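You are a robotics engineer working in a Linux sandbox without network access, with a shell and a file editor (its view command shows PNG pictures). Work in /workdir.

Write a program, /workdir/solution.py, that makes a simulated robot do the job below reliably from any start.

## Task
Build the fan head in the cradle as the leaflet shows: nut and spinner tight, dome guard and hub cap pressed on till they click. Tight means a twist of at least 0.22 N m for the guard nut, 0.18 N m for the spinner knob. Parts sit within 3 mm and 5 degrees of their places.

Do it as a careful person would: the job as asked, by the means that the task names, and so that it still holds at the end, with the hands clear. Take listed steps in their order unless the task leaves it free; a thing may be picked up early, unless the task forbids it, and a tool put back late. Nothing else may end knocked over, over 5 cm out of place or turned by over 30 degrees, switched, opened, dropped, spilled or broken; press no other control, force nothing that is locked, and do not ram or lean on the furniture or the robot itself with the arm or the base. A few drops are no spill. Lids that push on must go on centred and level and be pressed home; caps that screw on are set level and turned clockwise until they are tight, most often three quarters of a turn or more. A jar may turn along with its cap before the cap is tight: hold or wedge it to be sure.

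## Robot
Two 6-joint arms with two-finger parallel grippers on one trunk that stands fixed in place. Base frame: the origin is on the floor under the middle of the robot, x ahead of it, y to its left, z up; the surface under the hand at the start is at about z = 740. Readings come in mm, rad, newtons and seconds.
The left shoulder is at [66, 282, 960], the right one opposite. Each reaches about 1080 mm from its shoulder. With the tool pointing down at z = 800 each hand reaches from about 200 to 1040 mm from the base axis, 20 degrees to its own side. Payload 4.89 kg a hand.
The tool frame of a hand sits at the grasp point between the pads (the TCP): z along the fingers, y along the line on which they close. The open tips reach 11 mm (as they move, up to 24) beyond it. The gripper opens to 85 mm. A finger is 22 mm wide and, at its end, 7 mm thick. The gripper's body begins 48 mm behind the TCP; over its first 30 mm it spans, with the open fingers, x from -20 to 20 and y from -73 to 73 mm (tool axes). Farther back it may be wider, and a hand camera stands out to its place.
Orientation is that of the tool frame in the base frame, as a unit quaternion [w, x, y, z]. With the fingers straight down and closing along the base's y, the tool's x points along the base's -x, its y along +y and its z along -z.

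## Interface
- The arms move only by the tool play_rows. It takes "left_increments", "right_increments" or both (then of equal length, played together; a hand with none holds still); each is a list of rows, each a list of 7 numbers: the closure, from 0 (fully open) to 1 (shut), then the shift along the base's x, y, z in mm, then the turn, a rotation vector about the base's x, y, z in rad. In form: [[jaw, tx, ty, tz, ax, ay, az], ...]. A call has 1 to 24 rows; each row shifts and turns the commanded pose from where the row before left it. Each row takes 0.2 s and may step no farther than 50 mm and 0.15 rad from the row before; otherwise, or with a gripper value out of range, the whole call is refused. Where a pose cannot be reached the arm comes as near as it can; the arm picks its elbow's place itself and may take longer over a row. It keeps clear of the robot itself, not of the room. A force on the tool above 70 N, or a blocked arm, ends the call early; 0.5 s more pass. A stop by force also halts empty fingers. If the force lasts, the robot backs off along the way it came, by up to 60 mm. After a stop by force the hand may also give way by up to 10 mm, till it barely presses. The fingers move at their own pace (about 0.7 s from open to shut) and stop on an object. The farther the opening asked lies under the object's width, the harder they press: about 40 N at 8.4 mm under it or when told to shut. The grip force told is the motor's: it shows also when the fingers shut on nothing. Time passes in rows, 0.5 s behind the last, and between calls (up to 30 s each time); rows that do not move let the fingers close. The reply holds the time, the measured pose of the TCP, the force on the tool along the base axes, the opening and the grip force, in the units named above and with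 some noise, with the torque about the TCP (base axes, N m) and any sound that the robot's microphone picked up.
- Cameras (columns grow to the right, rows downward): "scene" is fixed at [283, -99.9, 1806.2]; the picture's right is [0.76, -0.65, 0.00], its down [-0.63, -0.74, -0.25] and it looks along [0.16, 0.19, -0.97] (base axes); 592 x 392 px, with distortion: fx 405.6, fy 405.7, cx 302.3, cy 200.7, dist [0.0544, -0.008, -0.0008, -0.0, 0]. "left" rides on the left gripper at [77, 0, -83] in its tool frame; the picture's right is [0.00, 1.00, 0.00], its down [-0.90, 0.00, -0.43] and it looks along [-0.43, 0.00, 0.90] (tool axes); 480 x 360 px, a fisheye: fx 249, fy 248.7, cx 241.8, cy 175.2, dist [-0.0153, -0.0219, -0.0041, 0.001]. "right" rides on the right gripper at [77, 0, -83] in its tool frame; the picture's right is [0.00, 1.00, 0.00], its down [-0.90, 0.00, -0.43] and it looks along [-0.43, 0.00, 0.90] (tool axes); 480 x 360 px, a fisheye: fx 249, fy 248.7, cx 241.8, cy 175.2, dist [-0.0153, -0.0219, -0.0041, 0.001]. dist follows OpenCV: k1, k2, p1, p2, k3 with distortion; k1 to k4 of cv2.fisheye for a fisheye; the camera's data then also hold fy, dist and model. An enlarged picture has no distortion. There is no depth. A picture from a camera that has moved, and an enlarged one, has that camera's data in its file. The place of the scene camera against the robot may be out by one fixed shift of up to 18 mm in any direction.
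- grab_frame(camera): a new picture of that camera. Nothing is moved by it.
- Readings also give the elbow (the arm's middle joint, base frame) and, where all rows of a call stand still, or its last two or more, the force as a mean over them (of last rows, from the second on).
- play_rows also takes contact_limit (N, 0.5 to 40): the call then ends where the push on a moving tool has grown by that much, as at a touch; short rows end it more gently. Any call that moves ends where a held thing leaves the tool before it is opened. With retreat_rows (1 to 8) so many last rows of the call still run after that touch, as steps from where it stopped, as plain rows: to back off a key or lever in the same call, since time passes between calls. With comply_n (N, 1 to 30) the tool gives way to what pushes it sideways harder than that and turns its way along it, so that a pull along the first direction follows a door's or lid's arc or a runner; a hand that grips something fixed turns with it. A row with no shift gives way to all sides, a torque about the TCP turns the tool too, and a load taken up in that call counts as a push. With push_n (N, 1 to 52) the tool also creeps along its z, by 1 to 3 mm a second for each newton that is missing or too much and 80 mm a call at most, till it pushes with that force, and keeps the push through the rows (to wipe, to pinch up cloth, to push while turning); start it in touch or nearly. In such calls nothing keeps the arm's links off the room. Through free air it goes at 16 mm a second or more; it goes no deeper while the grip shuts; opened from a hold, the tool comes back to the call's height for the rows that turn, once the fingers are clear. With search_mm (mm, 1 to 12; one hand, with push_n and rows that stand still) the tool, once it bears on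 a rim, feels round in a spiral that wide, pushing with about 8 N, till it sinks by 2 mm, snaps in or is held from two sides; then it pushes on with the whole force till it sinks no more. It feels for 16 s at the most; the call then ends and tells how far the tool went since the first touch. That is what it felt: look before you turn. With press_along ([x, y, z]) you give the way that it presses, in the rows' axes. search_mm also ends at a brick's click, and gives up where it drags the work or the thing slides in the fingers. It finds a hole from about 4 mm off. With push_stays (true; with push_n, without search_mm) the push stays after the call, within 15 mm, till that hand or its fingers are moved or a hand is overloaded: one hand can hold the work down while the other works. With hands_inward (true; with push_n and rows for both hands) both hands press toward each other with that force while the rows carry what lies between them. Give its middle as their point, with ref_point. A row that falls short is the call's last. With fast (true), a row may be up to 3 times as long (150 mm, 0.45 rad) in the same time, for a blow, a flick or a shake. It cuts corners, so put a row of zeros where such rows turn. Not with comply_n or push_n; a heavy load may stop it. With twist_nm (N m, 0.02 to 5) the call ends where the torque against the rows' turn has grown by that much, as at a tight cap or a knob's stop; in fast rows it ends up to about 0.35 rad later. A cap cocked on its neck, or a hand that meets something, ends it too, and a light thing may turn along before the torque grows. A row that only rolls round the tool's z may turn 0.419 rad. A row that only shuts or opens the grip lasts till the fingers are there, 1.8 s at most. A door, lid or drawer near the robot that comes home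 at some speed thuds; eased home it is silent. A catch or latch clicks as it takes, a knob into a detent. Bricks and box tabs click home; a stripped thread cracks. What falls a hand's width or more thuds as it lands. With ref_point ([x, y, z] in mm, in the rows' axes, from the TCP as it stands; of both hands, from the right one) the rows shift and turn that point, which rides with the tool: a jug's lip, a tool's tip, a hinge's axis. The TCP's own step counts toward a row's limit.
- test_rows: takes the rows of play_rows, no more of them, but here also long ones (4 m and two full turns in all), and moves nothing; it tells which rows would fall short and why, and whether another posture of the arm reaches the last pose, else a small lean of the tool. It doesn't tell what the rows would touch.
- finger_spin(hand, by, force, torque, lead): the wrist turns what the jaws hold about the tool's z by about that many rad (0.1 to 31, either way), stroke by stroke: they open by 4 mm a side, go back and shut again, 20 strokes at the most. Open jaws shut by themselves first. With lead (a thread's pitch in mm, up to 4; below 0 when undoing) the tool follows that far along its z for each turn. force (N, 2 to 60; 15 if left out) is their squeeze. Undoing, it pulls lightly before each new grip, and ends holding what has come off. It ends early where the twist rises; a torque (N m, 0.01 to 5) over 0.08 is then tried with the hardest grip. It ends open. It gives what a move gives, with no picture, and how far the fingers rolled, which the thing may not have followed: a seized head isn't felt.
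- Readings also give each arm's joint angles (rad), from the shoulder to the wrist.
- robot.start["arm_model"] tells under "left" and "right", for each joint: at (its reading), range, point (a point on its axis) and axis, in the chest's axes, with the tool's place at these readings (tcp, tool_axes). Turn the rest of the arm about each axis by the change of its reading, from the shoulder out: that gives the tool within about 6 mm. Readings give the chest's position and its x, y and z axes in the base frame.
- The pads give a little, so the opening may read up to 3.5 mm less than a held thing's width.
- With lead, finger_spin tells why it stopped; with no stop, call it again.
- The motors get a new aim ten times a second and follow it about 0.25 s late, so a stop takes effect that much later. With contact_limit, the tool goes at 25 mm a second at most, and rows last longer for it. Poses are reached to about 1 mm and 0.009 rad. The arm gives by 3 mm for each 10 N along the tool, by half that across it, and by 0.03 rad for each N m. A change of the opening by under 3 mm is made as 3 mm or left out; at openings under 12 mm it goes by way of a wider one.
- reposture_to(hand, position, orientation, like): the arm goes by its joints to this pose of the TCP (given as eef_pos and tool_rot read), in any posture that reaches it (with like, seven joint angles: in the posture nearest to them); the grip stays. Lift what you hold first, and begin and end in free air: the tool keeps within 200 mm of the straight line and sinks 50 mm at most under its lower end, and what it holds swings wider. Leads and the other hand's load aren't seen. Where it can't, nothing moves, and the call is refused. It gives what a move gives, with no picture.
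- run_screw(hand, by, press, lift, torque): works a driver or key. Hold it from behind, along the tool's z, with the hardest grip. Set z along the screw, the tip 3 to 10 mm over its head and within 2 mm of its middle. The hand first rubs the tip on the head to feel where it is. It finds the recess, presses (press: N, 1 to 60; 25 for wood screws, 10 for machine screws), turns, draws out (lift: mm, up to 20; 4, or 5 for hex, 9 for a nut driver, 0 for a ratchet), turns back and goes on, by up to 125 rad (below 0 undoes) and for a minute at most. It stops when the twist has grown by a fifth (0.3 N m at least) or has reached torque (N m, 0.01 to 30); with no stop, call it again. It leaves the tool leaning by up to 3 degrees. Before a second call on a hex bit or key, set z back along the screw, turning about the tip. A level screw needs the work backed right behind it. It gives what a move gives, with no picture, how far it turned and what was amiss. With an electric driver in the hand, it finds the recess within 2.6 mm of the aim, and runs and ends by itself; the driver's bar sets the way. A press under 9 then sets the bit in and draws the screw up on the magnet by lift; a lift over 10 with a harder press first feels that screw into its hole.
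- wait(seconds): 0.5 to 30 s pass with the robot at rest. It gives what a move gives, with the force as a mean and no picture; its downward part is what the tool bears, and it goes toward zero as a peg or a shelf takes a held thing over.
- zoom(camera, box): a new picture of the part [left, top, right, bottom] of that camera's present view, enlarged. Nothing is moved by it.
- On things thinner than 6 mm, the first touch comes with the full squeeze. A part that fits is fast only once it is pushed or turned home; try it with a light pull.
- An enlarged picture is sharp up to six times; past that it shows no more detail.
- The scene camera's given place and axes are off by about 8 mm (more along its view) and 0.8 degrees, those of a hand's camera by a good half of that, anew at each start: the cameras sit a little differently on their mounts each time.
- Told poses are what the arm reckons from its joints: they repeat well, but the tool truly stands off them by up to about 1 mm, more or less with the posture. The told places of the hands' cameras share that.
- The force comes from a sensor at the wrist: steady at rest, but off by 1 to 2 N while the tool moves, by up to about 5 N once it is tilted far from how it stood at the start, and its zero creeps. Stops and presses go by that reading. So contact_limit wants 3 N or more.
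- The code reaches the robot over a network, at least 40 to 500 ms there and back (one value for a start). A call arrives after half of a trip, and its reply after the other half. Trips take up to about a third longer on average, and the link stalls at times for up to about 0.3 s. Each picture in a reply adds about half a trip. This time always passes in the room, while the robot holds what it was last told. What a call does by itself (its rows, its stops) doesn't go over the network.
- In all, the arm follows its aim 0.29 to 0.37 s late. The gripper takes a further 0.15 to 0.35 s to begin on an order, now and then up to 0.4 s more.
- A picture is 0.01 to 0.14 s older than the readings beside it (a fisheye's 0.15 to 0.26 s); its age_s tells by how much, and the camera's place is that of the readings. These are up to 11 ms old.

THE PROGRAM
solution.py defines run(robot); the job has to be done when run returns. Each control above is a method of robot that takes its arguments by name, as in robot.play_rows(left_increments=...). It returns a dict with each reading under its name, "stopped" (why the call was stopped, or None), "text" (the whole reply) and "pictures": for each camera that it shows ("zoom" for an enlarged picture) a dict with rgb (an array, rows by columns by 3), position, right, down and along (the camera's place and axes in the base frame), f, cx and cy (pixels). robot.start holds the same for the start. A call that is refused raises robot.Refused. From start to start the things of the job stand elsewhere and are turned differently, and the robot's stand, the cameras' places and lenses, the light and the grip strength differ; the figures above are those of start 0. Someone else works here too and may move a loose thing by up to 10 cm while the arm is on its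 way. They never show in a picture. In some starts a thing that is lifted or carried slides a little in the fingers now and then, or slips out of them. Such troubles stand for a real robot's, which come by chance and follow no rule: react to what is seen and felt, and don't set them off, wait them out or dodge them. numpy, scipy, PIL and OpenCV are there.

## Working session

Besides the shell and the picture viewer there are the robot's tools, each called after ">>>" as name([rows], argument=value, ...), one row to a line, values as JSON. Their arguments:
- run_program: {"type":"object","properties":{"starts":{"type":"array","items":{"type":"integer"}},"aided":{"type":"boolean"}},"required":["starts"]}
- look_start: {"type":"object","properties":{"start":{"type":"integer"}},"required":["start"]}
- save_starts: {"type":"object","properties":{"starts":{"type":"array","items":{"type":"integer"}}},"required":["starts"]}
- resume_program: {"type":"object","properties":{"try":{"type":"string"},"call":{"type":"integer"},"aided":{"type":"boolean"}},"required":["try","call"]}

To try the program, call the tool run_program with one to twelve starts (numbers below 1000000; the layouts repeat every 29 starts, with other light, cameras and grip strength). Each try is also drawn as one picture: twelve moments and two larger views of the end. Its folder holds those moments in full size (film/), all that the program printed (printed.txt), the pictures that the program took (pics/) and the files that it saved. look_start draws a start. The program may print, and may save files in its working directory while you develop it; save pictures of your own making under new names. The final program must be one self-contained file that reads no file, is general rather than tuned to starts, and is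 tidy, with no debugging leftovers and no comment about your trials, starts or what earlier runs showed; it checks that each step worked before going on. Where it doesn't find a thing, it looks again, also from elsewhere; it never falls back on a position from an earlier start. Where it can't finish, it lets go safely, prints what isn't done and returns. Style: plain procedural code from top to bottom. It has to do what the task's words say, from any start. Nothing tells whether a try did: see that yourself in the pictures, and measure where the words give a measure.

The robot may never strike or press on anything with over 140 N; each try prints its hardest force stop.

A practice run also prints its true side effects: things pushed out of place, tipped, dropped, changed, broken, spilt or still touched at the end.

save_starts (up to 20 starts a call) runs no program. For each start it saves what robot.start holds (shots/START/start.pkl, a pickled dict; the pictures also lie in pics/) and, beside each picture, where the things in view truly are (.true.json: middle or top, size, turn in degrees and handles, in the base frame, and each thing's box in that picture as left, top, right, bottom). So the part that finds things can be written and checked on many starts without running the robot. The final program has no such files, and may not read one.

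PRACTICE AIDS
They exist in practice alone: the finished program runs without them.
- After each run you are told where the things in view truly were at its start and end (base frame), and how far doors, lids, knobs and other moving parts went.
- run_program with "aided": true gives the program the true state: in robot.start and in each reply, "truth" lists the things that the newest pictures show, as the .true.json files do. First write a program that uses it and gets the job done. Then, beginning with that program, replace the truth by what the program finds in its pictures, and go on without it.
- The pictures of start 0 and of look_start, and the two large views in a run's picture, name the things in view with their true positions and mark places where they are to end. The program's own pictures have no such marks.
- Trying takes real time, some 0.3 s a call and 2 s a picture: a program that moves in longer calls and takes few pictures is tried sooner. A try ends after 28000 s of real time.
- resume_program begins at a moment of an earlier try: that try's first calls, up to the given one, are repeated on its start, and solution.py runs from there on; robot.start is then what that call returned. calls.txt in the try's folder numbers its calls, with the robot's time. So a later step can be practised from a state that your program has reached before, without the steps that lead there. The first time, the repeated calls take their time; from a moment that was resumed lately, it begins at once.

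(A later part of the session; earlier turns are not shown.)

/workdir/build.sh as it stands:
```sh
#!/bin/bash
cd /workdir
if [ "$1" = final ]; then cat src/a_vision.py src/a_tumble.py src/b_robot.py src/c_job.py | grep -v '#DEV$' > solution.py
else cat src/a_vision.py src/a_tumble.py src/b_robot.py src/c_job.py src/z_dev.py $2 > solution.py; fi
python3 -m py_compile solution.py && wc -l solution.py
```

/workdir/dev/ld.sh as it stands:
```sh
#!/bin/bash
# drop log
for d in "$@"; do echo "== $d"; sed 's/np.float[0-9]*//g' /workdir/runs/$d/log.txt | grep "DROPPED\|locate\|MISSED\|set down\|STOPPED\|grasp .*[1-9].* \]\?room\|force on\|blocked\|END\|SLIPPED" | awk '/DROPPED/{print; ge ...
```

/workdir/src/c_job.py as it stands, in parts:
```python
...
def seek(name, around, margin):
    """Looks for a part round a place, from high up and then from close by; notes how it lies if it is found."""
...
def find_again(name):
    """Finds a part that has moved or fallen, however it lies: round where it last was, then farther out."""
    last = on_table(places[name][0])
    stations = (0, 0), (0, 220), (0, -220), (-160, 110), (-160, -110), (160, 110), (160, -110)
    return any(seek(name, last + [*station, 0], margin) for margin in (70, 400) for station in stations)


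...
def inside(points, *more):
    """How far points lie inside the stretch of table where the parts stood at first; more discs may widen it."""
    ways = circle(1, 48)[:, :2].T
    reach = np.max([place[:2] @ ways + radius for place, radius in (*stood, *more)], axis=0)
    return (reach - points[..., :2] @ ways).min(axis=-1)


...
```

>>> run_program(starts=[4,8,3,1,5], aided=true)

```text
start 4: the program ran to its end; ended at 3124 s after 1572 calls; force stops 0; side effects: none; picture: runs/037_start4/film.png
truly, at the start (base frame, mm): fan motor middle [269.0, 282.0, 797.0], turned -101.0 degrees; bowl guard middle [467.0, 223.0, 759.0], turned -17.0 degrees; fan impeller middle [287.0, 6.0, 754.0], turned -81.0 degrees; guard nut middle [356.0, 397.0, 746.0], turned 43.0 degrees; spinner knob middle [547.0, 76.0, 748.0], turned 139.0 degrees; dome guard middle [531.0, -133.0, 769.0], turned -90.0 degrees; hub cap middle [411.0, -3.0, 746.0], turned -18.0 degrees; leaflet middle [770.0, 77.0, 873.0], turned -91.0 degrees; blue plug middle [435.0, 571.0, 747.0], turned -90.0 degrees; green plug middle [380.0, 571.0, 747.0], turned -90.0 degrees; red plug middle [325.0, 559.0, 747.0], turned -90.0 degrees; yellow plug middle [270.0, 559.0, 747.0], turned -90.0 degrees
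truly, at the end (base frame, mm): fan motor middle [440.0, 70.0, 805.0], turned -88.0 degrees; bowl guard middle [440.0, 70.0, 822.0], turned -23.0 degrees; fan impeller middle [440.0, 70.0, 836.0], turned -71.0 degrees; guard nut middle [440.0, 70.0, 812.0], turned 73.0 degrees; spinner knob middle [440.0, 70.0, 858.0], turned -76.0 degrees; dome guard middle [440.0, 70.0, 862.0], turned 178.0 degrees; hub cap middle [440.0, 70.0, 890.0], turned -179.0 degrees; green plug middle [380.0, 571.0, 747.0], turned -90.0 degrees; blue plug middle [435.0, 571.0, 747.0], turned -90.0 degrees; red plug middle [325.0, 559.0, 747.0], turned -90.0 degrees; yellow plug middle [270.0, 559.0, 747.0], turned -90.0 degrees; leaflet middle [770.0, 77.0, 873.0], turned -91.0 degrees

start 8: the program ran to its end; ended at 2344 s after 1048 calls; force stops 0; side effects: none; picture: runs/037_start8/film.png
truly, at the start (base frame, mm): fan motor middle [570.0, 140.0, 797.0], turned -99.0 degrees; bowl guard middle [548.0, 366.0, 759.0], turned -159.0 degrees; fan impeller middle [352.0, -70.0, 754.0], turned -70.0 degrees; guard nut middle [406.0, 59.0, 746.0], turned -77.0 degrees; spinner knob middle [452.0, 142.0, 748.0], turned 9.0 degrees; dome guard middle [542.0, -113.0, 769.0], turned -86.0 degrees; hub cap middle [320.0, -208.0, 746.0], turned -174.0 degrees; leaflet middle [772.0, 9.0, 873.0], turned -96.0 degrees
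truly, at the end (base frame, mm): fan motor middle [490.0, 70.0, 805.0], turned -89.0 degrees; bowl guard middle [490.0, 70.0, 822.0], turned 64.0 degrees; fan impeller middle [490.0, 70.0, 836.0], turned -93.0 degrees; guard nut middle [490.0, 70.0, 812.0], turned 140.0 degrees; spinner knob middle [490.0, 70.0, 858.0], turned 152.0 degrees; dome guard middle [490.0, 70.0, 862.0], turned 124.0 degrees; hub cap middle [490.0, 70.0, 890.0], turned -176.0 degrees; red plug middle [375.0, 559.0, 747.0], turned -90.0 degrees; green plug middle [430.0, 571.0, 747.0], turned -90.0 degrees; yellow plug middle [320.0, 559.0, 747.0], turned -90.0 degrees; blue plug middle [485.0, 571.0, 747.0], turned -90.0 degrees; leaflet middle [772.0, 9.0, 873.0], turned -96.0 degrees

start 3: the program ran to its end; ended at 2364 s after 907 calls; force stops 0; side effects: none; picture: runs/037_start3/film.png
truly, at the start (base frame, mm): fan motor middle [467.0, 108.0, 797.0], turned 109.0 degrees; bowl guard middle [611.0, 277.0, 759.0], turned 89.0 degrees; fan impeller middle [428.0, -46.0, 754.0], turned -18.0 degrees; guard nut middle [401.0, 193.0, 746.0], turned -169.0 degrees; spinner knob middle [418.0, 435.0, 748.0], turned -54.0 degrees; dome guard middle [654.0, -65.0, 769.0], turned -53.0 degrees; hub cap middle [681.0, 106.0, 746.0], turned 83.0 degrees; red plug middle [475.0, 609.0, 747.0], turned -90.0 degrees; green plug middle [530.0, 621.0, 747.0], turned -90.0 degrees; blue plug middle [585.0, 621.0, 747.0], turned -90.0 degrees; yellow plug middle [420.0, 609.0, 747.0], turned -90.0 degrees; leaflet middle [907.0, 68.0, 873.0], turned -87.0 degrees
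truly, at the end (base frame, mm): fan motor middle [590.0, 120.0, 805.0], turned 91.0 degrees; bowl guard middle [590.0, 120.0, 822.0], turned 129.0 degrees; fan impeller middle [590.0, 120.0, 836.0], turned 91.0 degrees; guard nut middle [590.0, 120.0, 812.0], turned -160.0 degrees; spinner knob middle [590.0, 120.0, 858.0], turned -26.0 degrees; dome guard middle [590.0, 120.0, 862.0], turned -161.0 degrees; hub cap middle [590.0, 120.0, 890.0], turned 116.0 degrees; leaflet middle [907.0, 68.0, 873.0], turned -87.0 degrees

start 1: the program ran to its end; ended at 2530 s after 1180 calls; force stops 0; side effects: none; picture: runs/037_start1/film.png
truly, at the start (base frame, mm): fan motor middle [627.0, -21.0, 797.0], turned -133.0 degrees; bowl guard middle [475.0, 206.0, 759.0], turned -89.0 degrees; fan impeller middle [367.0, -209.0, 754.0], turned 134.0 degrees; guard nut middle [439.0, -73.0, 746.0], turned 105.0 degrees; spinner knob middle [425.0, 83.0, 748.0], turned 99.0 degrees; dome guard middle [610.0, -271.0, 769.0], turned -93.0 degrees; hub cap middle [520.0, -105.0, 746.0], turned 70.0 degrees; leaflet middle [858.0, -57.0, 873.0], turned -85.0 degrees
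truly, at the end (base frame, mm): fan motor middle [540.0, -30.0, 805.0], turned 2.0 degrees; bowl guard middle [540.0, -30.0, 822.0], turned -66.0 degrees; fan impeller middle [540.0, -30.0, 836.0], turned 142.0 degrees; guard nut middle [540.0, -30.0, 812.0], turned 27.0 degrees; spinner knob middle [540.0, -30.0, 858.0], turned 87.0 degrees; dome guard middle [540.0, -30.0, 862.0], turned 174.0 degrees; hub cap middle [540.0, -30.0, 890.0], turned -65.0 degrees; red plug middle [425.0, 459.0, 747.0], turned -90.0 degrees; yellow plug middle [370.0, 459.0, 747.0], turned -90.0 degrees; green plug middle [480.0, 471.0, 747.0], turned -90.0 degrees; blue plug middle [535.0, 471.0, 747.0], turned -90.0 degrees; leaflet middle [858.0, -57.0, 873.0], turned -85.0 degrees

start 5: the program ran to its end; ended at 6391 s after 2895 calls; force stops 0; side effects: none; picture: runs/037_start5/film.png
truly, at the start (base frame, mm): fan motor middle [333.0, 160.0, 797.0], turned 147.0 degrees; bowl guard middle [374.0, 429.0, 759.0], turned -155.0 degrees; fan impeller middle [291.0, 38.0, 754.0], turned -88.0 degrees; guard nut middle [438.0, 265.0, 746.0], turned 55.0 degrees; spinner knob middle [548.0, 197.0, 748.0], turned -157.0 degrees; dome guard middle [462.0, -75.0, 769.0], turned -91.0 degrees; hub cap middle [283.0, -126.0, 746.0], turned 141.0 degrees; leaflet middle [710.0, 265.0, 873.0], turned -91.0 degrees; blue plug middle [435.0, 671.0, 747.0], turned -90.0 degrees; green plug middle [380.0, 671.0, 747.0], turned -90.0 degrees; red plug middle [325.0, 659.0, 747.0], turned -90.0 degrees
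truly, at the end (base frame, mm): fan motor middle [440.0, 170.0, 805.0], turned -179.0 degrees; bowl guard middle [440.0, 170.0, 822.0], turned -158.0 degrees; fan impeller middle [440.0, 170.0, 836.0], turned -111.0 degrees; guard nut middle [440.0, 170.0, 812.0], turned 144.0 degrees; spinner knob middle [440.0, 170.0, 858.0], turned -90.0 degrees; dome guard middle [440.0, 170.0, 862.0], turned -94.0 degrees; hub cap middle [599.0, 323.0, 758.0], turned -5.0 degrees; leaflet middle [718.0, 267.0, 873.0], turned -91.0 degrees
Stopped: the hub cap could not be stood up. Not done: hub cap
```

```bash
cd /workdir && dev/ld.sh 037_start5 | head -130
```

```text
== 037_start5
[ 137] set down nut lean -0.01 at [320 301 764 -0.01 -0. -1.4 ]
[ 189] set down spinner lean -0.0 at [479 341 766 -0. -0. -0.17]
[ 239] DROPPED motor row 4 of 5
[ 254] motor wide p31 [(0.86,2,1)] true ([26,-1,62],54)
[ 275] motor close p35 [(0.77,1,0)] true ([26,-1,62],54)
[ 275] grasp motor [484 170 822 0.01 0.54 -0.02] room 36.66
[ 302] set down motor lean -0.4 at [324 -70.76 824 0. -0.4 0. ]
[ 339] motor wide p39 [(0.94,1,2)] true ([-109,-243,57],0)
[ 360] motor close p43 [(0.91,1,2)] true ([-109,-243,57],0)
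[ 454] DROPPED bowl row 5 of 7
[ 467] bowl wide p54 [(0.94,3,0)] true ([-44,106,23],4)
[ 492] bowl close p58 [(0.89,2,1)] true ([-44,106,23],4)
[ 492] grasp bowl [385 201 805 -0.07 -0.05 -0.09] room 11.82
[ 516] set down bowl lean -0.0 at [381 330 794 0. -0. 0. ]
[ 549] bowl wide p62 [(0.99,6,1)] true ([-59,238,19],0)
[ 574] bowl close p66 [(0.87,4,2)] true ([-59,238,19],0)
[ 655] nut wide p76 [(0.56,4,11),(0.54,169,69),(0.5,180,80)] true ([-133,136,6],0)
[ 675] nut close p80 [(0.67,2,6)] true ([-133,136,6],0)
[ 684] grasp nut [309 307 766 0. 0.2 0. ] room 16.5
[ 716] set down nut lean 0.2 at [323 311 766 0. 0.2 0. ]
[ 766] DROPPED nut row 1 of 5
[ 780] nut wide p88 [(0.5,3,-1)] true ([-48,85,20],90)
[ 800] nut close p92 [(0.55,3,-2)] true ([-48,85,20],90)
[ 800] grasp nut [389 266 774 -0.54 -0.05 -1.49] room 17.41
[ 827] set down nut lean 1.0 at [364 331 764 -0.85 0.31 1.22]
[ 869] nut wide p96 [(0.64,2,7),(0.44,149,68)] true ([-79,151,6],180)
[ 890] nut close p100 [(0.79,2,1)] true ([-79,151,6],180)
[ 960] set down nut lean -0.0 at [330 300 764 0. -0. 0. ]
[ 993] nut wide p109 [(0.64,2,7),(0.53,152,69),(0.49,194,80)] true ([-109,130,6],180)
[1013] nut close p113 [(0.81,2,1)] true ([-109,130,6],180)
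[1013] grasp nut [323 293 766 0.55 -0.47 0.84] room 3.22
[1043] set down nut lean 2.4 at [340 309 769 -0.58 0.69 0.7 ]
[1080] nut wide p117 [(0.71,2,-1),(0.53,144,-21)] true ([-115,124,20],90)
[1100] nut close p121 [(0.54,1,-1)] true ([-115,124,20],90)
[1100] grasp nut [321 292 776 0.12 -0.14 0.71] room 11.97
[1124] set down nut lean 1.4 at [328 309 765 -0.9 0. 1.57]
[1161] nut wide p125 [(0.61,3,10),(0.54,152,69),(0.47,194,80)] true ([-109,130,6],0)
[1181] nut close p129 [(0.67,3,5)] true ([-109,130,6],0)
[1207] MISSED nut False [ 0.36 -0.04 24.37 0. -0. -0. ] 56.3
[1228] nut wide p137 [(0.69,2,1)] true ([-58,104,6],0)
[1249] nut close p141 [(0.69,2,6)] true ([-58,104,6],0)
[1520] DROPPED impeller row 0 of 5
[1534] impeller wide p151 [(0.84,2,2)] true ([-141,-117,14],0)
[1552] impeller close p155 [(0.92,2,1)] true ([-141,-117,14],0)
[1642] DROPPED spinner row 4 of 5
[1656] spinner wide p166 [(0.96,3,-14)] true ([26,32,93],25)
[1677] spinner close p170 [(0.94,2,-5)] true ([26,32,93],25)
[1697] set down impeller lean 0.0 at [360 320 781 0. -0. -0.35]
[1730] spinner wide p174 [(1.01,3,6)] true ([48,26,77],161)
[1751] spinner close p178 [(1.03,1,0)] true ([48,26,77],161)
[1751] grasp spinner [497 191 833 0.44 0.71 -0.4 ] room -6.22
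[1774] MISSED spinner True [ 16.18 -10.11 16.32 0. -0. -0. ] 42.0
[1791] spinner wide p182 [(1.03,3,5)] true ([48,26,77],162)
[1812] spinner close p186 [(1.03,2,-2)] true ([48,26,77],162)
[1812] grasp spinner [494 187 834 0.71 0.55 -0.63] room -6.47
[1835] MISSED spinner True [ 12.53 -15.21 16.12 0. -0. 0. ] 42.7
[1852] spinner wide p190 [(1.02,3,6)] true ([48,25,77],162)
[1873] spinner close p194 [(1.03,2,-1)] true ([48,25,77],162)
[1873] grasp spinner [488 185 835 0.8 0.16 2.16] room -4.63
[1893] MISSED spinner False [ 5.24 -21.87 22.16 -0. 0. 0. ] 42.0
[1912] spinner wide p198 [(0.98,3,1)] true ([47,26,76],164)
[1933] spinner close p202 [(1.04,2,3)] true ([47,26,76],164)
[1933] grasp spinner [474 193 835 0.28 -0.7 0.55] room -3.21
[1956] set down spinner lean 2.6 at [476 353 765 -0.85 -0.31 1.92]
[1995] spinner wide p206 [(0.92,2,-2)] true ([45,165,13],90)
[2015] spinner close p210 [(0.98,2,0)] true ([45,165,13],90)
[2015] grasp spinner [484 335 770 0.16 0.07 -1.17] room 17.53
[2042] set down spinner lean -1.41 at [479 347 767 -0.69 -0.12 -1.4 ]
[2079] spinner wide p214 [(0.95,1,6)] true ([41,169,8],0)
[2099] spinner close p218 [(0.97,1,2)] true ([41,169,8],0)
[2417] DROPPED dome row 2 of 7
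[2438] dome wide p233 [(0.19,218,98),(0.19,208,77),(0.19,253,96)] true ([19,-191,29],0)
[2461] dome wide p237 [(0.21,263,109),(0.2,259,105),(0.19,236,126)] true ([19,-191,29],0)
[2489] dome wide p241 [(0.96,4,2),(0.45,19,177)] true ([19,-191,29],0)
[2516] dome close p245 [(0.86,5,1),(0.42,21,179)] true ([19,-191,29],0)
[2621] DROPPED hub cap row 6 of 9
[2642] hub cap wide p256 [(0.54,197,-60),(0.51,214,-35),(0.5,241,-22)] true ([159,152,18],84)
[2664] hub cap close p260 [(0.42,191,-39)] true ([159,152,18],84)
[2684] hub cap close p264 [(0.42,214,-34)] true ([159,152,18],84)
[2705] hub cap close p268 [(0.37,237,-40)] true ([159,152,18],84)
[2722] hub cap wide p272 [(0.67,202,8),(0.33,226,-53)] true ([159,152,18],84)
[2743] hub cap close p276 [(0.38,204,-8)] true ([159,152,18],84)
[2764] hub cap wide p280 [(0.51,288,-12),(0.29,305,-1)] true ([159,152,18],84)
[2784] hub cap close p284 [(0.34,280,-19)] true ([159,152,18],84)
[2806] hub cap wide p288 [(0.62,203,-56),(0.64,269,-5),(0.57,224,-34)] true ([159,152,18],84)
[2827] hub cap close p292 [(0.38,197,-22)] true ([159,152,18],84)
[2848] hub cap close p296 [(0.46,267,0)] true ([159,152,18],84)
[2870] hub cap close p300 [(0.44,221,5)] true ([159,152,18],84)
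[2886] hub cap wide p304 [(0.75,252,-42),(0.68,272,-38)] true ([159,152,18],84)
[2908] hub cap close p308 [(0.44,255,-37)] true ([159,152,18],84)
[2929] hub cap close p312 [(0.46,263,-3),(0.39,253,-37)] true ([159,152,18],84)
[2946] hub cap wide p316 [(0.47,226,-14),(0.43,222,-5),(0.42,191,1)] true ([159,152,18],84)
[2967] hub cap close p320 [(0.38,214,-41)] true ([159,152,18],84)
[2986] hub cap close p324 [(0.32,224,-12)] true ([159,152,18],84)
[3006] hub cap close p328 [(0.41,193,-48)] true ([159,152,18],84)
[3023] hub cap wide p332 [(0.38,228,7),(0.36,257,-24),(0.35,231,-32)] true ([159,152,18],84)
[3041] hub cap wide p336 [(0.89,1,1)] true ([159,152,18],84)
[3062] hub cap close p340 [(0.87,1,0)] true ([159,152,18],84)
[3062] grasp hub cap [597 312 771 0.66 -0.06 1.48] room 12.69
[3080] MISSED hub cap False [ -1.69 -17.09 21.64 -0. -0. -0. ] 52.1
[3099] hub cap wide p344 [(0.54,188,-38),(0.45,193,-1),(0.38,208,-23)] true ([159,152,18],84)
[3120] hub cap close p348 [(0.35,191,-39)] true ([159,152,18],84)
[3141] hub cap close p352 [(0.41,194,-46)] true ([159,152,18],84)
[3158] hub cap wide p356 [(0.0,192,-44),(0.01,116,-45),(0.01,182,-25)] true ([159,152,18],84)
[3177] hub cap wide p360 [(0.46,229,-16),(0.38,179,-8),(0.37,227,-7)] true ([159,152,18],84)
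[3198] hub cap close p364 [(0.36,231,-26)] true ([159,152,18],84)
[3215] hub cap wide p368 [(0.01,109,-14),(0.01,222,-34),(0.0,122,1)] true ([159,152,18],84)
[3231] hub cap wide p372 [(0.53,190,-30),(0.52,220,-14),(0.55,215,-27)] true ([159,152,18],84)
[3252] hub cap close p376 [(0.41,181,-14)] true ([159,152,18],84)
[3274] hub cap close p380 [(0.38,217,-22)] true ([159,152,18],84)
[3293] hub cap close p384 [(0.4,214,-40)] true ([159,152,18],84)
[3311] hub cap wide p388 [(0.39,171,11),(0.01,100,-41),(0.02,122,-56)] true ([159,152,18],84)
[3328] hub cap wide p392 [(0.88,2,0),(0.47,186,-7),(0.46,193,-2)] true ([159,152,18],84)
[3350] hub cap close p396 [(0.88,2,0)] true ([159,152,18],84)
[3350] grasp hub cap [597 312 771 0.66 -0.06 -1.66] room 12.66
[3374] MISSED hub cap True [ -1.68 -13.3 17.74 -0. 0. 0. ] 52.1
[3393] hub cap wide p400 [(0.54,189,-39),(0.46,193,-1),(0.42,205,-15)] true ([159,152,18],84)
[3415] hub cap close p404 [(0.35,191,-46)] true ([159,152,18],84)
[3436] hub cap close p408 [(0.41,193,-52)] true ([159,152,18],84)
[3456] hub cap close p412 [(0.21,205,-1)] true ([159,152,18],84)
[3474] hub cap wide p416 [(0.01,222,-23),(0.0,211,-39),(0.01,113,-29)] true ([159,152,18],84)
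[3494] hub cap wide p420 [(0.44,228,-18),(0.38,179,-7),(0.38,215,-34)] true ([159,152,18],84)
[3516] hub cap close p424 [(0.35,226,-31)] true ([159,152,18],84)
[3533] hub cap wide p428 [(0.01,305,-35),(0.01,334,-32),(0.01,157,-54)] true ([159,152,18],84)
[3552] hub cap wide p432 [(0.53,190,-29),(0.51,220,-13),(0.55,214,-27)] true ([159,152,18],84)
[3574] hub cap close p436 [(0.41,181,-13)] true ([159,152,18],84)
[3595] hub cap close p440 [(0.37,219,-24)] true ([159,152,18],84)
[3614] hub cap close p444 [(0.41,214,-35)] true ([159,152,18],84)
[3631] hub cap wide p448 [(0.01,191,-50),(0.01,110,-60),(0.01,155,-63)] true ([159,152,18],84)
```

```bash
cd /workdir && cat dev/v27.py && python3 dev/v27.py 037_start5:336:338:340 && dev/ld.sh 037_start4 037_start8 037_start3 037_start1 | grep -v "wide\|close" | cut -c1-100
```

```text
exec(open('/workdir/dev/tools.py').read())
ims=[]
for a in sys.argv[1:]:
    run,*ns=a.split(':')
    for n in ns:
        pic=load(glob.glob(f'/workdir/runs/{run}/p{int(n):03d}_*')[0])
        im=canvas(pic,1,gain=200/np.percentile(pic['d']['rgb'],97))
        h=im.shape[0]; im=cv2.resize(im[h//6:-h//6,h//6:-h//6],(360,360),interpolation=cv2.INTER_CUBIC)
        ims.append(im)
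save(ims,'m1',4)
== 037_start4
[ 119] set down spinner lean -0.0 at [ 400 -100 766 0. -0. 0. ]
[ 166] set down hub cap lean 0.0 at [350 -80.82 764 0. -0. -0.52]
[ 215] SLIPPED motor [267 281 795 ]
[ 281] DROPPED motor row 4 of 7
[ 311] grasp motor [399 147 826 -0.26 -0.01 0.03] room 28.27
[ 334] set down motor lean -0.0 at [320 199 823 0. -0. 0. ]
[ 453] DROPPED bowl row 0 of 4
[ 570] DROPPED nut row 4 of 9
[ 846] DROPPED impeller row 2 of 5
[ 873] grasp impeller [368 40.11 885 -0. -0.01 -0.02] room 33.44
[ 888] set down impeller lean -0.0 at [329 199 779 0. -0. 0. ]
[1015] DROPPED spinner row 2 of 5
[1304] set down impeller lean 0.0 at [330 199 780 0. -0. 0. ]
[1352] grasp spinner [390 37.54 834 0.38 -0.63 0.13] room -3.44
[1369] MISSED spinner False [-21.48 -13.44 27.54 -0. 0. -0. ] 42.4
[1401] grasp spinner [410 51.56 832 -0.54 0.64 0.98] room -1.44
[1424] set down spinner lean -2.2 at [ 396 -130 767 0.7 -0.12 1.4 ]
[1480] grasp spinner [ 403 -104 769 -0.55 0.06 1.46] room 5.41
[1497] MISSED spinner False [ 2.42 16.23 28.9 0. -0.01 0. ] 42.0
[1531] grasp spinner [ 402 -113 771 0.05 -0.01 1.46] room 9.54
[1552] set down spinner lean -1.6 at [ 396 -119 768 0. -0.63 0. ]
[1899] DROPPED dome row 3 of 6
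[1938] grasp dome [482 -28.71 853 0.48 0.35 1.68] room 12.98
[1958] set down dome lean 0.4 at [ 526 -100 806 0. 0.4 0. ]
[2106] DROPPED hub cap row 0 of 5
[2721] grasp hub cap [ 264 -269 766 0. 0.2 0. ] room 16.19
[2744] set down hub cap lean 0.2 at [ 373 -110 766 0. 0.2 0. ]
[2868] set down hub cap lean -0.0 at [550 -60.44 765 0. -0. 0. ]
[2914] grasp hub cap [545 -65.75 766 0.37 -0.44 0.69] room 13.27
[2937] set down hub cap lean 2.6 at [545 -74.05 767 0.85 -0.31 -1.92]
[2993] grasp hub cap [544 -57.46 775 0.13 -0.05 1.22] room 13.19
[3014] set down hub cap lean -1.6 at [550 -64.67 771 0.63 -0. 1.57]
[3123] END ['motor','bowl guard','nut','impeller','spinner','dome guard','hub cap'] 325
== 037_start8
[ 119] set down nut lean -0.01 at [429 230 764 0. -0.01 0. ]
[ 154] MISSED spinner False [ 0.42 -0.16 28.02 0. -0. -0. ] 41.5
[ 222] set down spinner lean -0.0 at [499 239 765 0. -0. 0.7 ]
[ 273] DROPPED motor row 0 of 3
[ 382] DROPPED bowl row 3 of 8
[ 417] grasp bowl [522 266 816 0.15 0.07 0.07] room 44.36
[ 438] set down bowl lean 0.0 at [549 438 794 0. 0. 0. ]
[ 522] SLIPPED bowl [549 360 882 ]
[ 642] DROPPED nut row 4 of 5
[ 671] grasp nut [477 100 835 0.43 0.21 -1.21] room 4.8
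[ 694] set down nut lean 0.4 at [435 232 767 -0.26 0.31 0.7 ]
[ 808] set down nut lean 0.0 at [570 220 764 -0. 0. 0.17]
[ 855] grasp nut [563 223 767 -0.23 -0.48 -0.46] room 12.21
[ 878] set down nut lean 2.6 at [574 232 770 -0.85 0.31 1.22]
[ 930] grasp nut [578 226 771 -0.73 0.26 1.24] room 18.1
[ 952] set down nut lean -0.8 at [578 215 766 0.32 0.56 2.62]
[1070] set down nut lean -0.0 at [569 220 764 0. -0. 0.17]
[1117] grasp nut [562 223 767 -0.24 -0.48 -0.5 ] room 12.02
[1140] set down nut lean 2.59 at [573 232 771 -0.85 0.31 1.22]
[1193] grasp nut [563 222 776 -0.21 0.08 1.22] room 13.28
[1213] set down nut lean 1.8 at [572 236 768 -0.85 0.31 1.22]
[1526] DROPPED impeller row 4 of 5
[1561] grasp impeller [465 33.62 878 0.48 -0.21 0.6 ] room 14.16
[1577] set down impeller lean 0.4 at [367 -57.65 783 -0.14 0.38 0.35]
[1715] DROPPED spinner row 0 of 5
[1994] DROPPED dome row 3 of 5
[2073] grasp dome [ 467 -145 822 -0.75 0.45 1.18] room 29.15
[2095] set down dome lean -1.94 at [405 -48.76 818 0.31 -0.85 0.35]
[2242] DROPPED hub cap row 4 of 9
[2343] END ['motor','bowl guard','nut','impeller','spinner','dome guard','hub cap'] 176
== 037_start3
[ 183] set down hub cap lean 0.0 at [469 250 765 0. -0. 0. ]
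[ 241] DROPPED motor row 0 of 4
[ 369] DROPPED bowl row 4 of 5
[ 410] grasp bowl [529 161 867 -0.38 0.2 -1.12] room 38.87
[ 434] set down bowl lean 0.4 at [595 231 798 0. 0.4 0. ]
[ 527] MISSED bowl False [-0.08 0.05 21.97 -0. 0. 0. ] 28.4
[ 672] DROPPED nut row 3 of 6
[ 781] set down nut lean -0.0 at [419 111 764 0. -0. 0. ]
[ 836] grasp nut [411 111 768 0. -0.55 0.04] room 15.12
[ 862] set down nut lean 2.6 at [419 96.9 770 0.9 0. -1.57]
[ 923] grasp nut [414 123 775 -0.57 0. -1.57] room 17.9
[ 952] set down nut lean 1.0 at [411 122 764 -0.89 0.16 1.4 ]
[1300] DROPPED impeller row 3 of 6
[1343] grasp impeller [426 212 766 -0.81 -0.3 1.92] room 2.71
[1369] set down impeller lean -2.29 at [432 30.37 852 0. -0.9 0. ]
[1526] DROPPED spinner row 5 of 9
[1576] grasp spinner [541 207 768 -0.31 -0.26 -0.87] room 13.87
[1600] set down spinner lean -0.4 at [522 281 768 0. -0.4 0. ]
[1888] DROPPED dome row 2 of 5
[1935] grasp dome [619 18.75 853 0.59 0.18 1.87] room 14.0
[1958] set down dome lean 0.4 at [645 -59.26 807 0. 0.4 0. ]
[2143] DROPPED hub cap row 3 of 5
[2218] grasp hub cap [560 159 898 -0.09 0.26 -0.36] room 7.34
[2239] set down hub cap lean 0.0 at [478 249 765 0. 0. 0. ]
[2363] END ['motor','bowl guard','nut','impeller','spinner','dome guard','hub cap'] 136
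== 037_start1
[ 122] set down nut lean 0.0 at [370 -69.46 764 0. 0. 0. ]
[ 161] set down hub cap lean 0.0 at [ 490 -199 764 0. 0. 0. ]
[ 206] DROPPED motor row 4 of 6
[ 235] grasp motor [561 -27.32 852 0.01 -0.02 -0.02] room 69.77
[ 256] set down motor lean 0.0 at [379 29.92 822 0. 0. 0. ]
[ 258] SLIPPED motor [562 -26.35 787]
[ 289] grasp motor [495 -34.71 827 0.03 -0.52 0.06] room 41.86
[ 313] set down motor lean 0.4 at [379 35.82 824 -0.4 0. 1.57]
[ 394] SLIPPED motor [379 7.83 792 ]
[ 501] DROPPED bowl row 2 of 7
[ 637] MISSED nut False [ 0.01 -0.54 24.47 -0. 0. 0. ] 56.1
[ 670] DROPPED nut row 2 of 5
[ 739] grasp nut [456 -24.19 766 0. -0.6 0. ] room 9.06
[ 753] MISSED nut False [-14.39 0.19 20.67 -0. 0. 0. ] 56.4
[ 761] grasp nut [457 -21.28 766 -0.21 -0.56 2.79] room 6.95
[ 779] MISSED nut False [-12.89 4.48 20.37 -0. 0. -0. ] 56.4
[ 855] grasp nut [456 -31.19 765 0.51 -0.61 -2.44] room 4.69
[ 882] set down nut lean 0.8 at [369 -30.69 765 0.8 0. -1.57]
[ 962] set down nut lean -0.0 at [550 140 764 0. -0. 0.7 ]
[1015] grasp nut [542 140 767 -0.06 -0.55 -0.11] room 13.93
[1038] set down nut lean 2.6 at [543 150 771 -0.78 -0.45 2.09]
[1043] SLIPPED nut [550 139 900]
[1154] set down nut lean 0.0 at [370 -39.07 764 0. 0. 0. ]
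[1206] grasp nut [362 -46.27 766 0.45 -0.49 0.76] room 9.73
[1228] set down nut lean 2.4 at [369 -25.73 769 -0.9 0. 1.57]
[1279] grasp nut [370 -55.14 773 0.54 -0.01 1.55] room 11.21
[1300] set down nut lean 1.0 at [369 -28.33 764 -0.9 0. 1.57]
[1641] DROPPED impeller row 3 of 5
[1667] grasp impeller [503 -72.8 887 0.13 -0.12 -0.06] room 22.37
[1683] set down impeller lean -0.0 at [ 390 -119 780 0. -0. 0. ]
[1809] DROPPED spinner row 4 of 5
[1844] grasp spinner [540 -29.23 881 -0.03 -0. -0.07] room 10.63
[1860] set down spinner lean 0.01 at [ 429 -159 765 0. 0.01 0. ]
[2152] DROPPED dome row 4 of 7
[2183] grasp dome [ 571 -131 852 0.51 0.29 1.56] room 13.5
[2203] set down dome lean 0.4 at [496 150 807 0. 0.4 0. ]
[2361] DROPPED hub cap row 4 of 5
[2408] grasp hub cap [531 -65.62 901 0.39 -0.05 1.27] room 8.82
[2425] set down hub cap lean -0.0 at [ 479 -190 764 0. -0. 0.35]
[2529] END ['motor','bowl guard','nut','impeller','spinner','dome guard','hub cap'] 172
```

View /workdir/dev/m1.png

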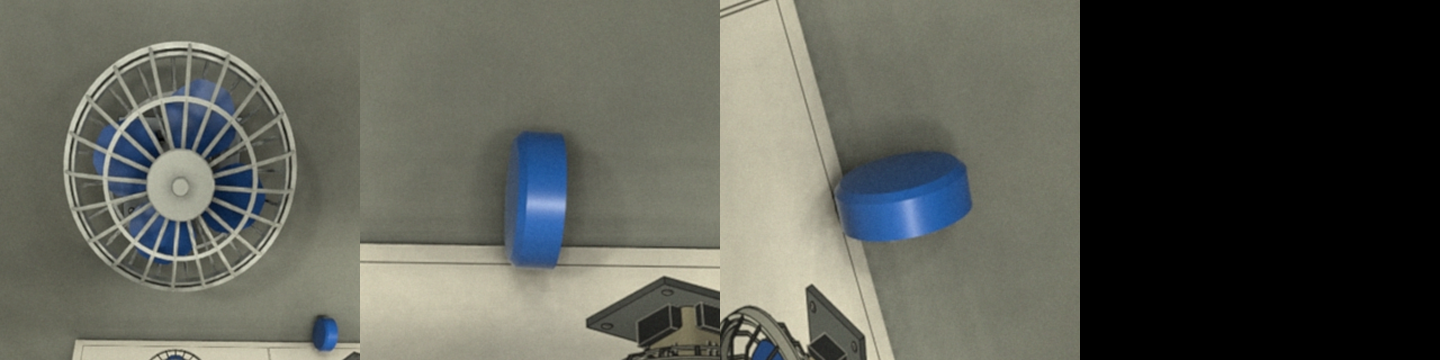

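```bash
cd /workdir && python3 - <<'E'
p='src/c_job.py'; s=open(p).read()
s=s.replace("""    return any(seek(name, last + [*station, 0], margin) for margin in (70, 400) for station in stations)
""","""    margins = (70, 400) if inside(last) > -70 else (400,)
    return any(seek(name, last + [*station, 0], margin) for margin in margins for station in stations)
""")
open(p,'w').write(s)
E
./build.sh
```

```text
1331 solution.py
```

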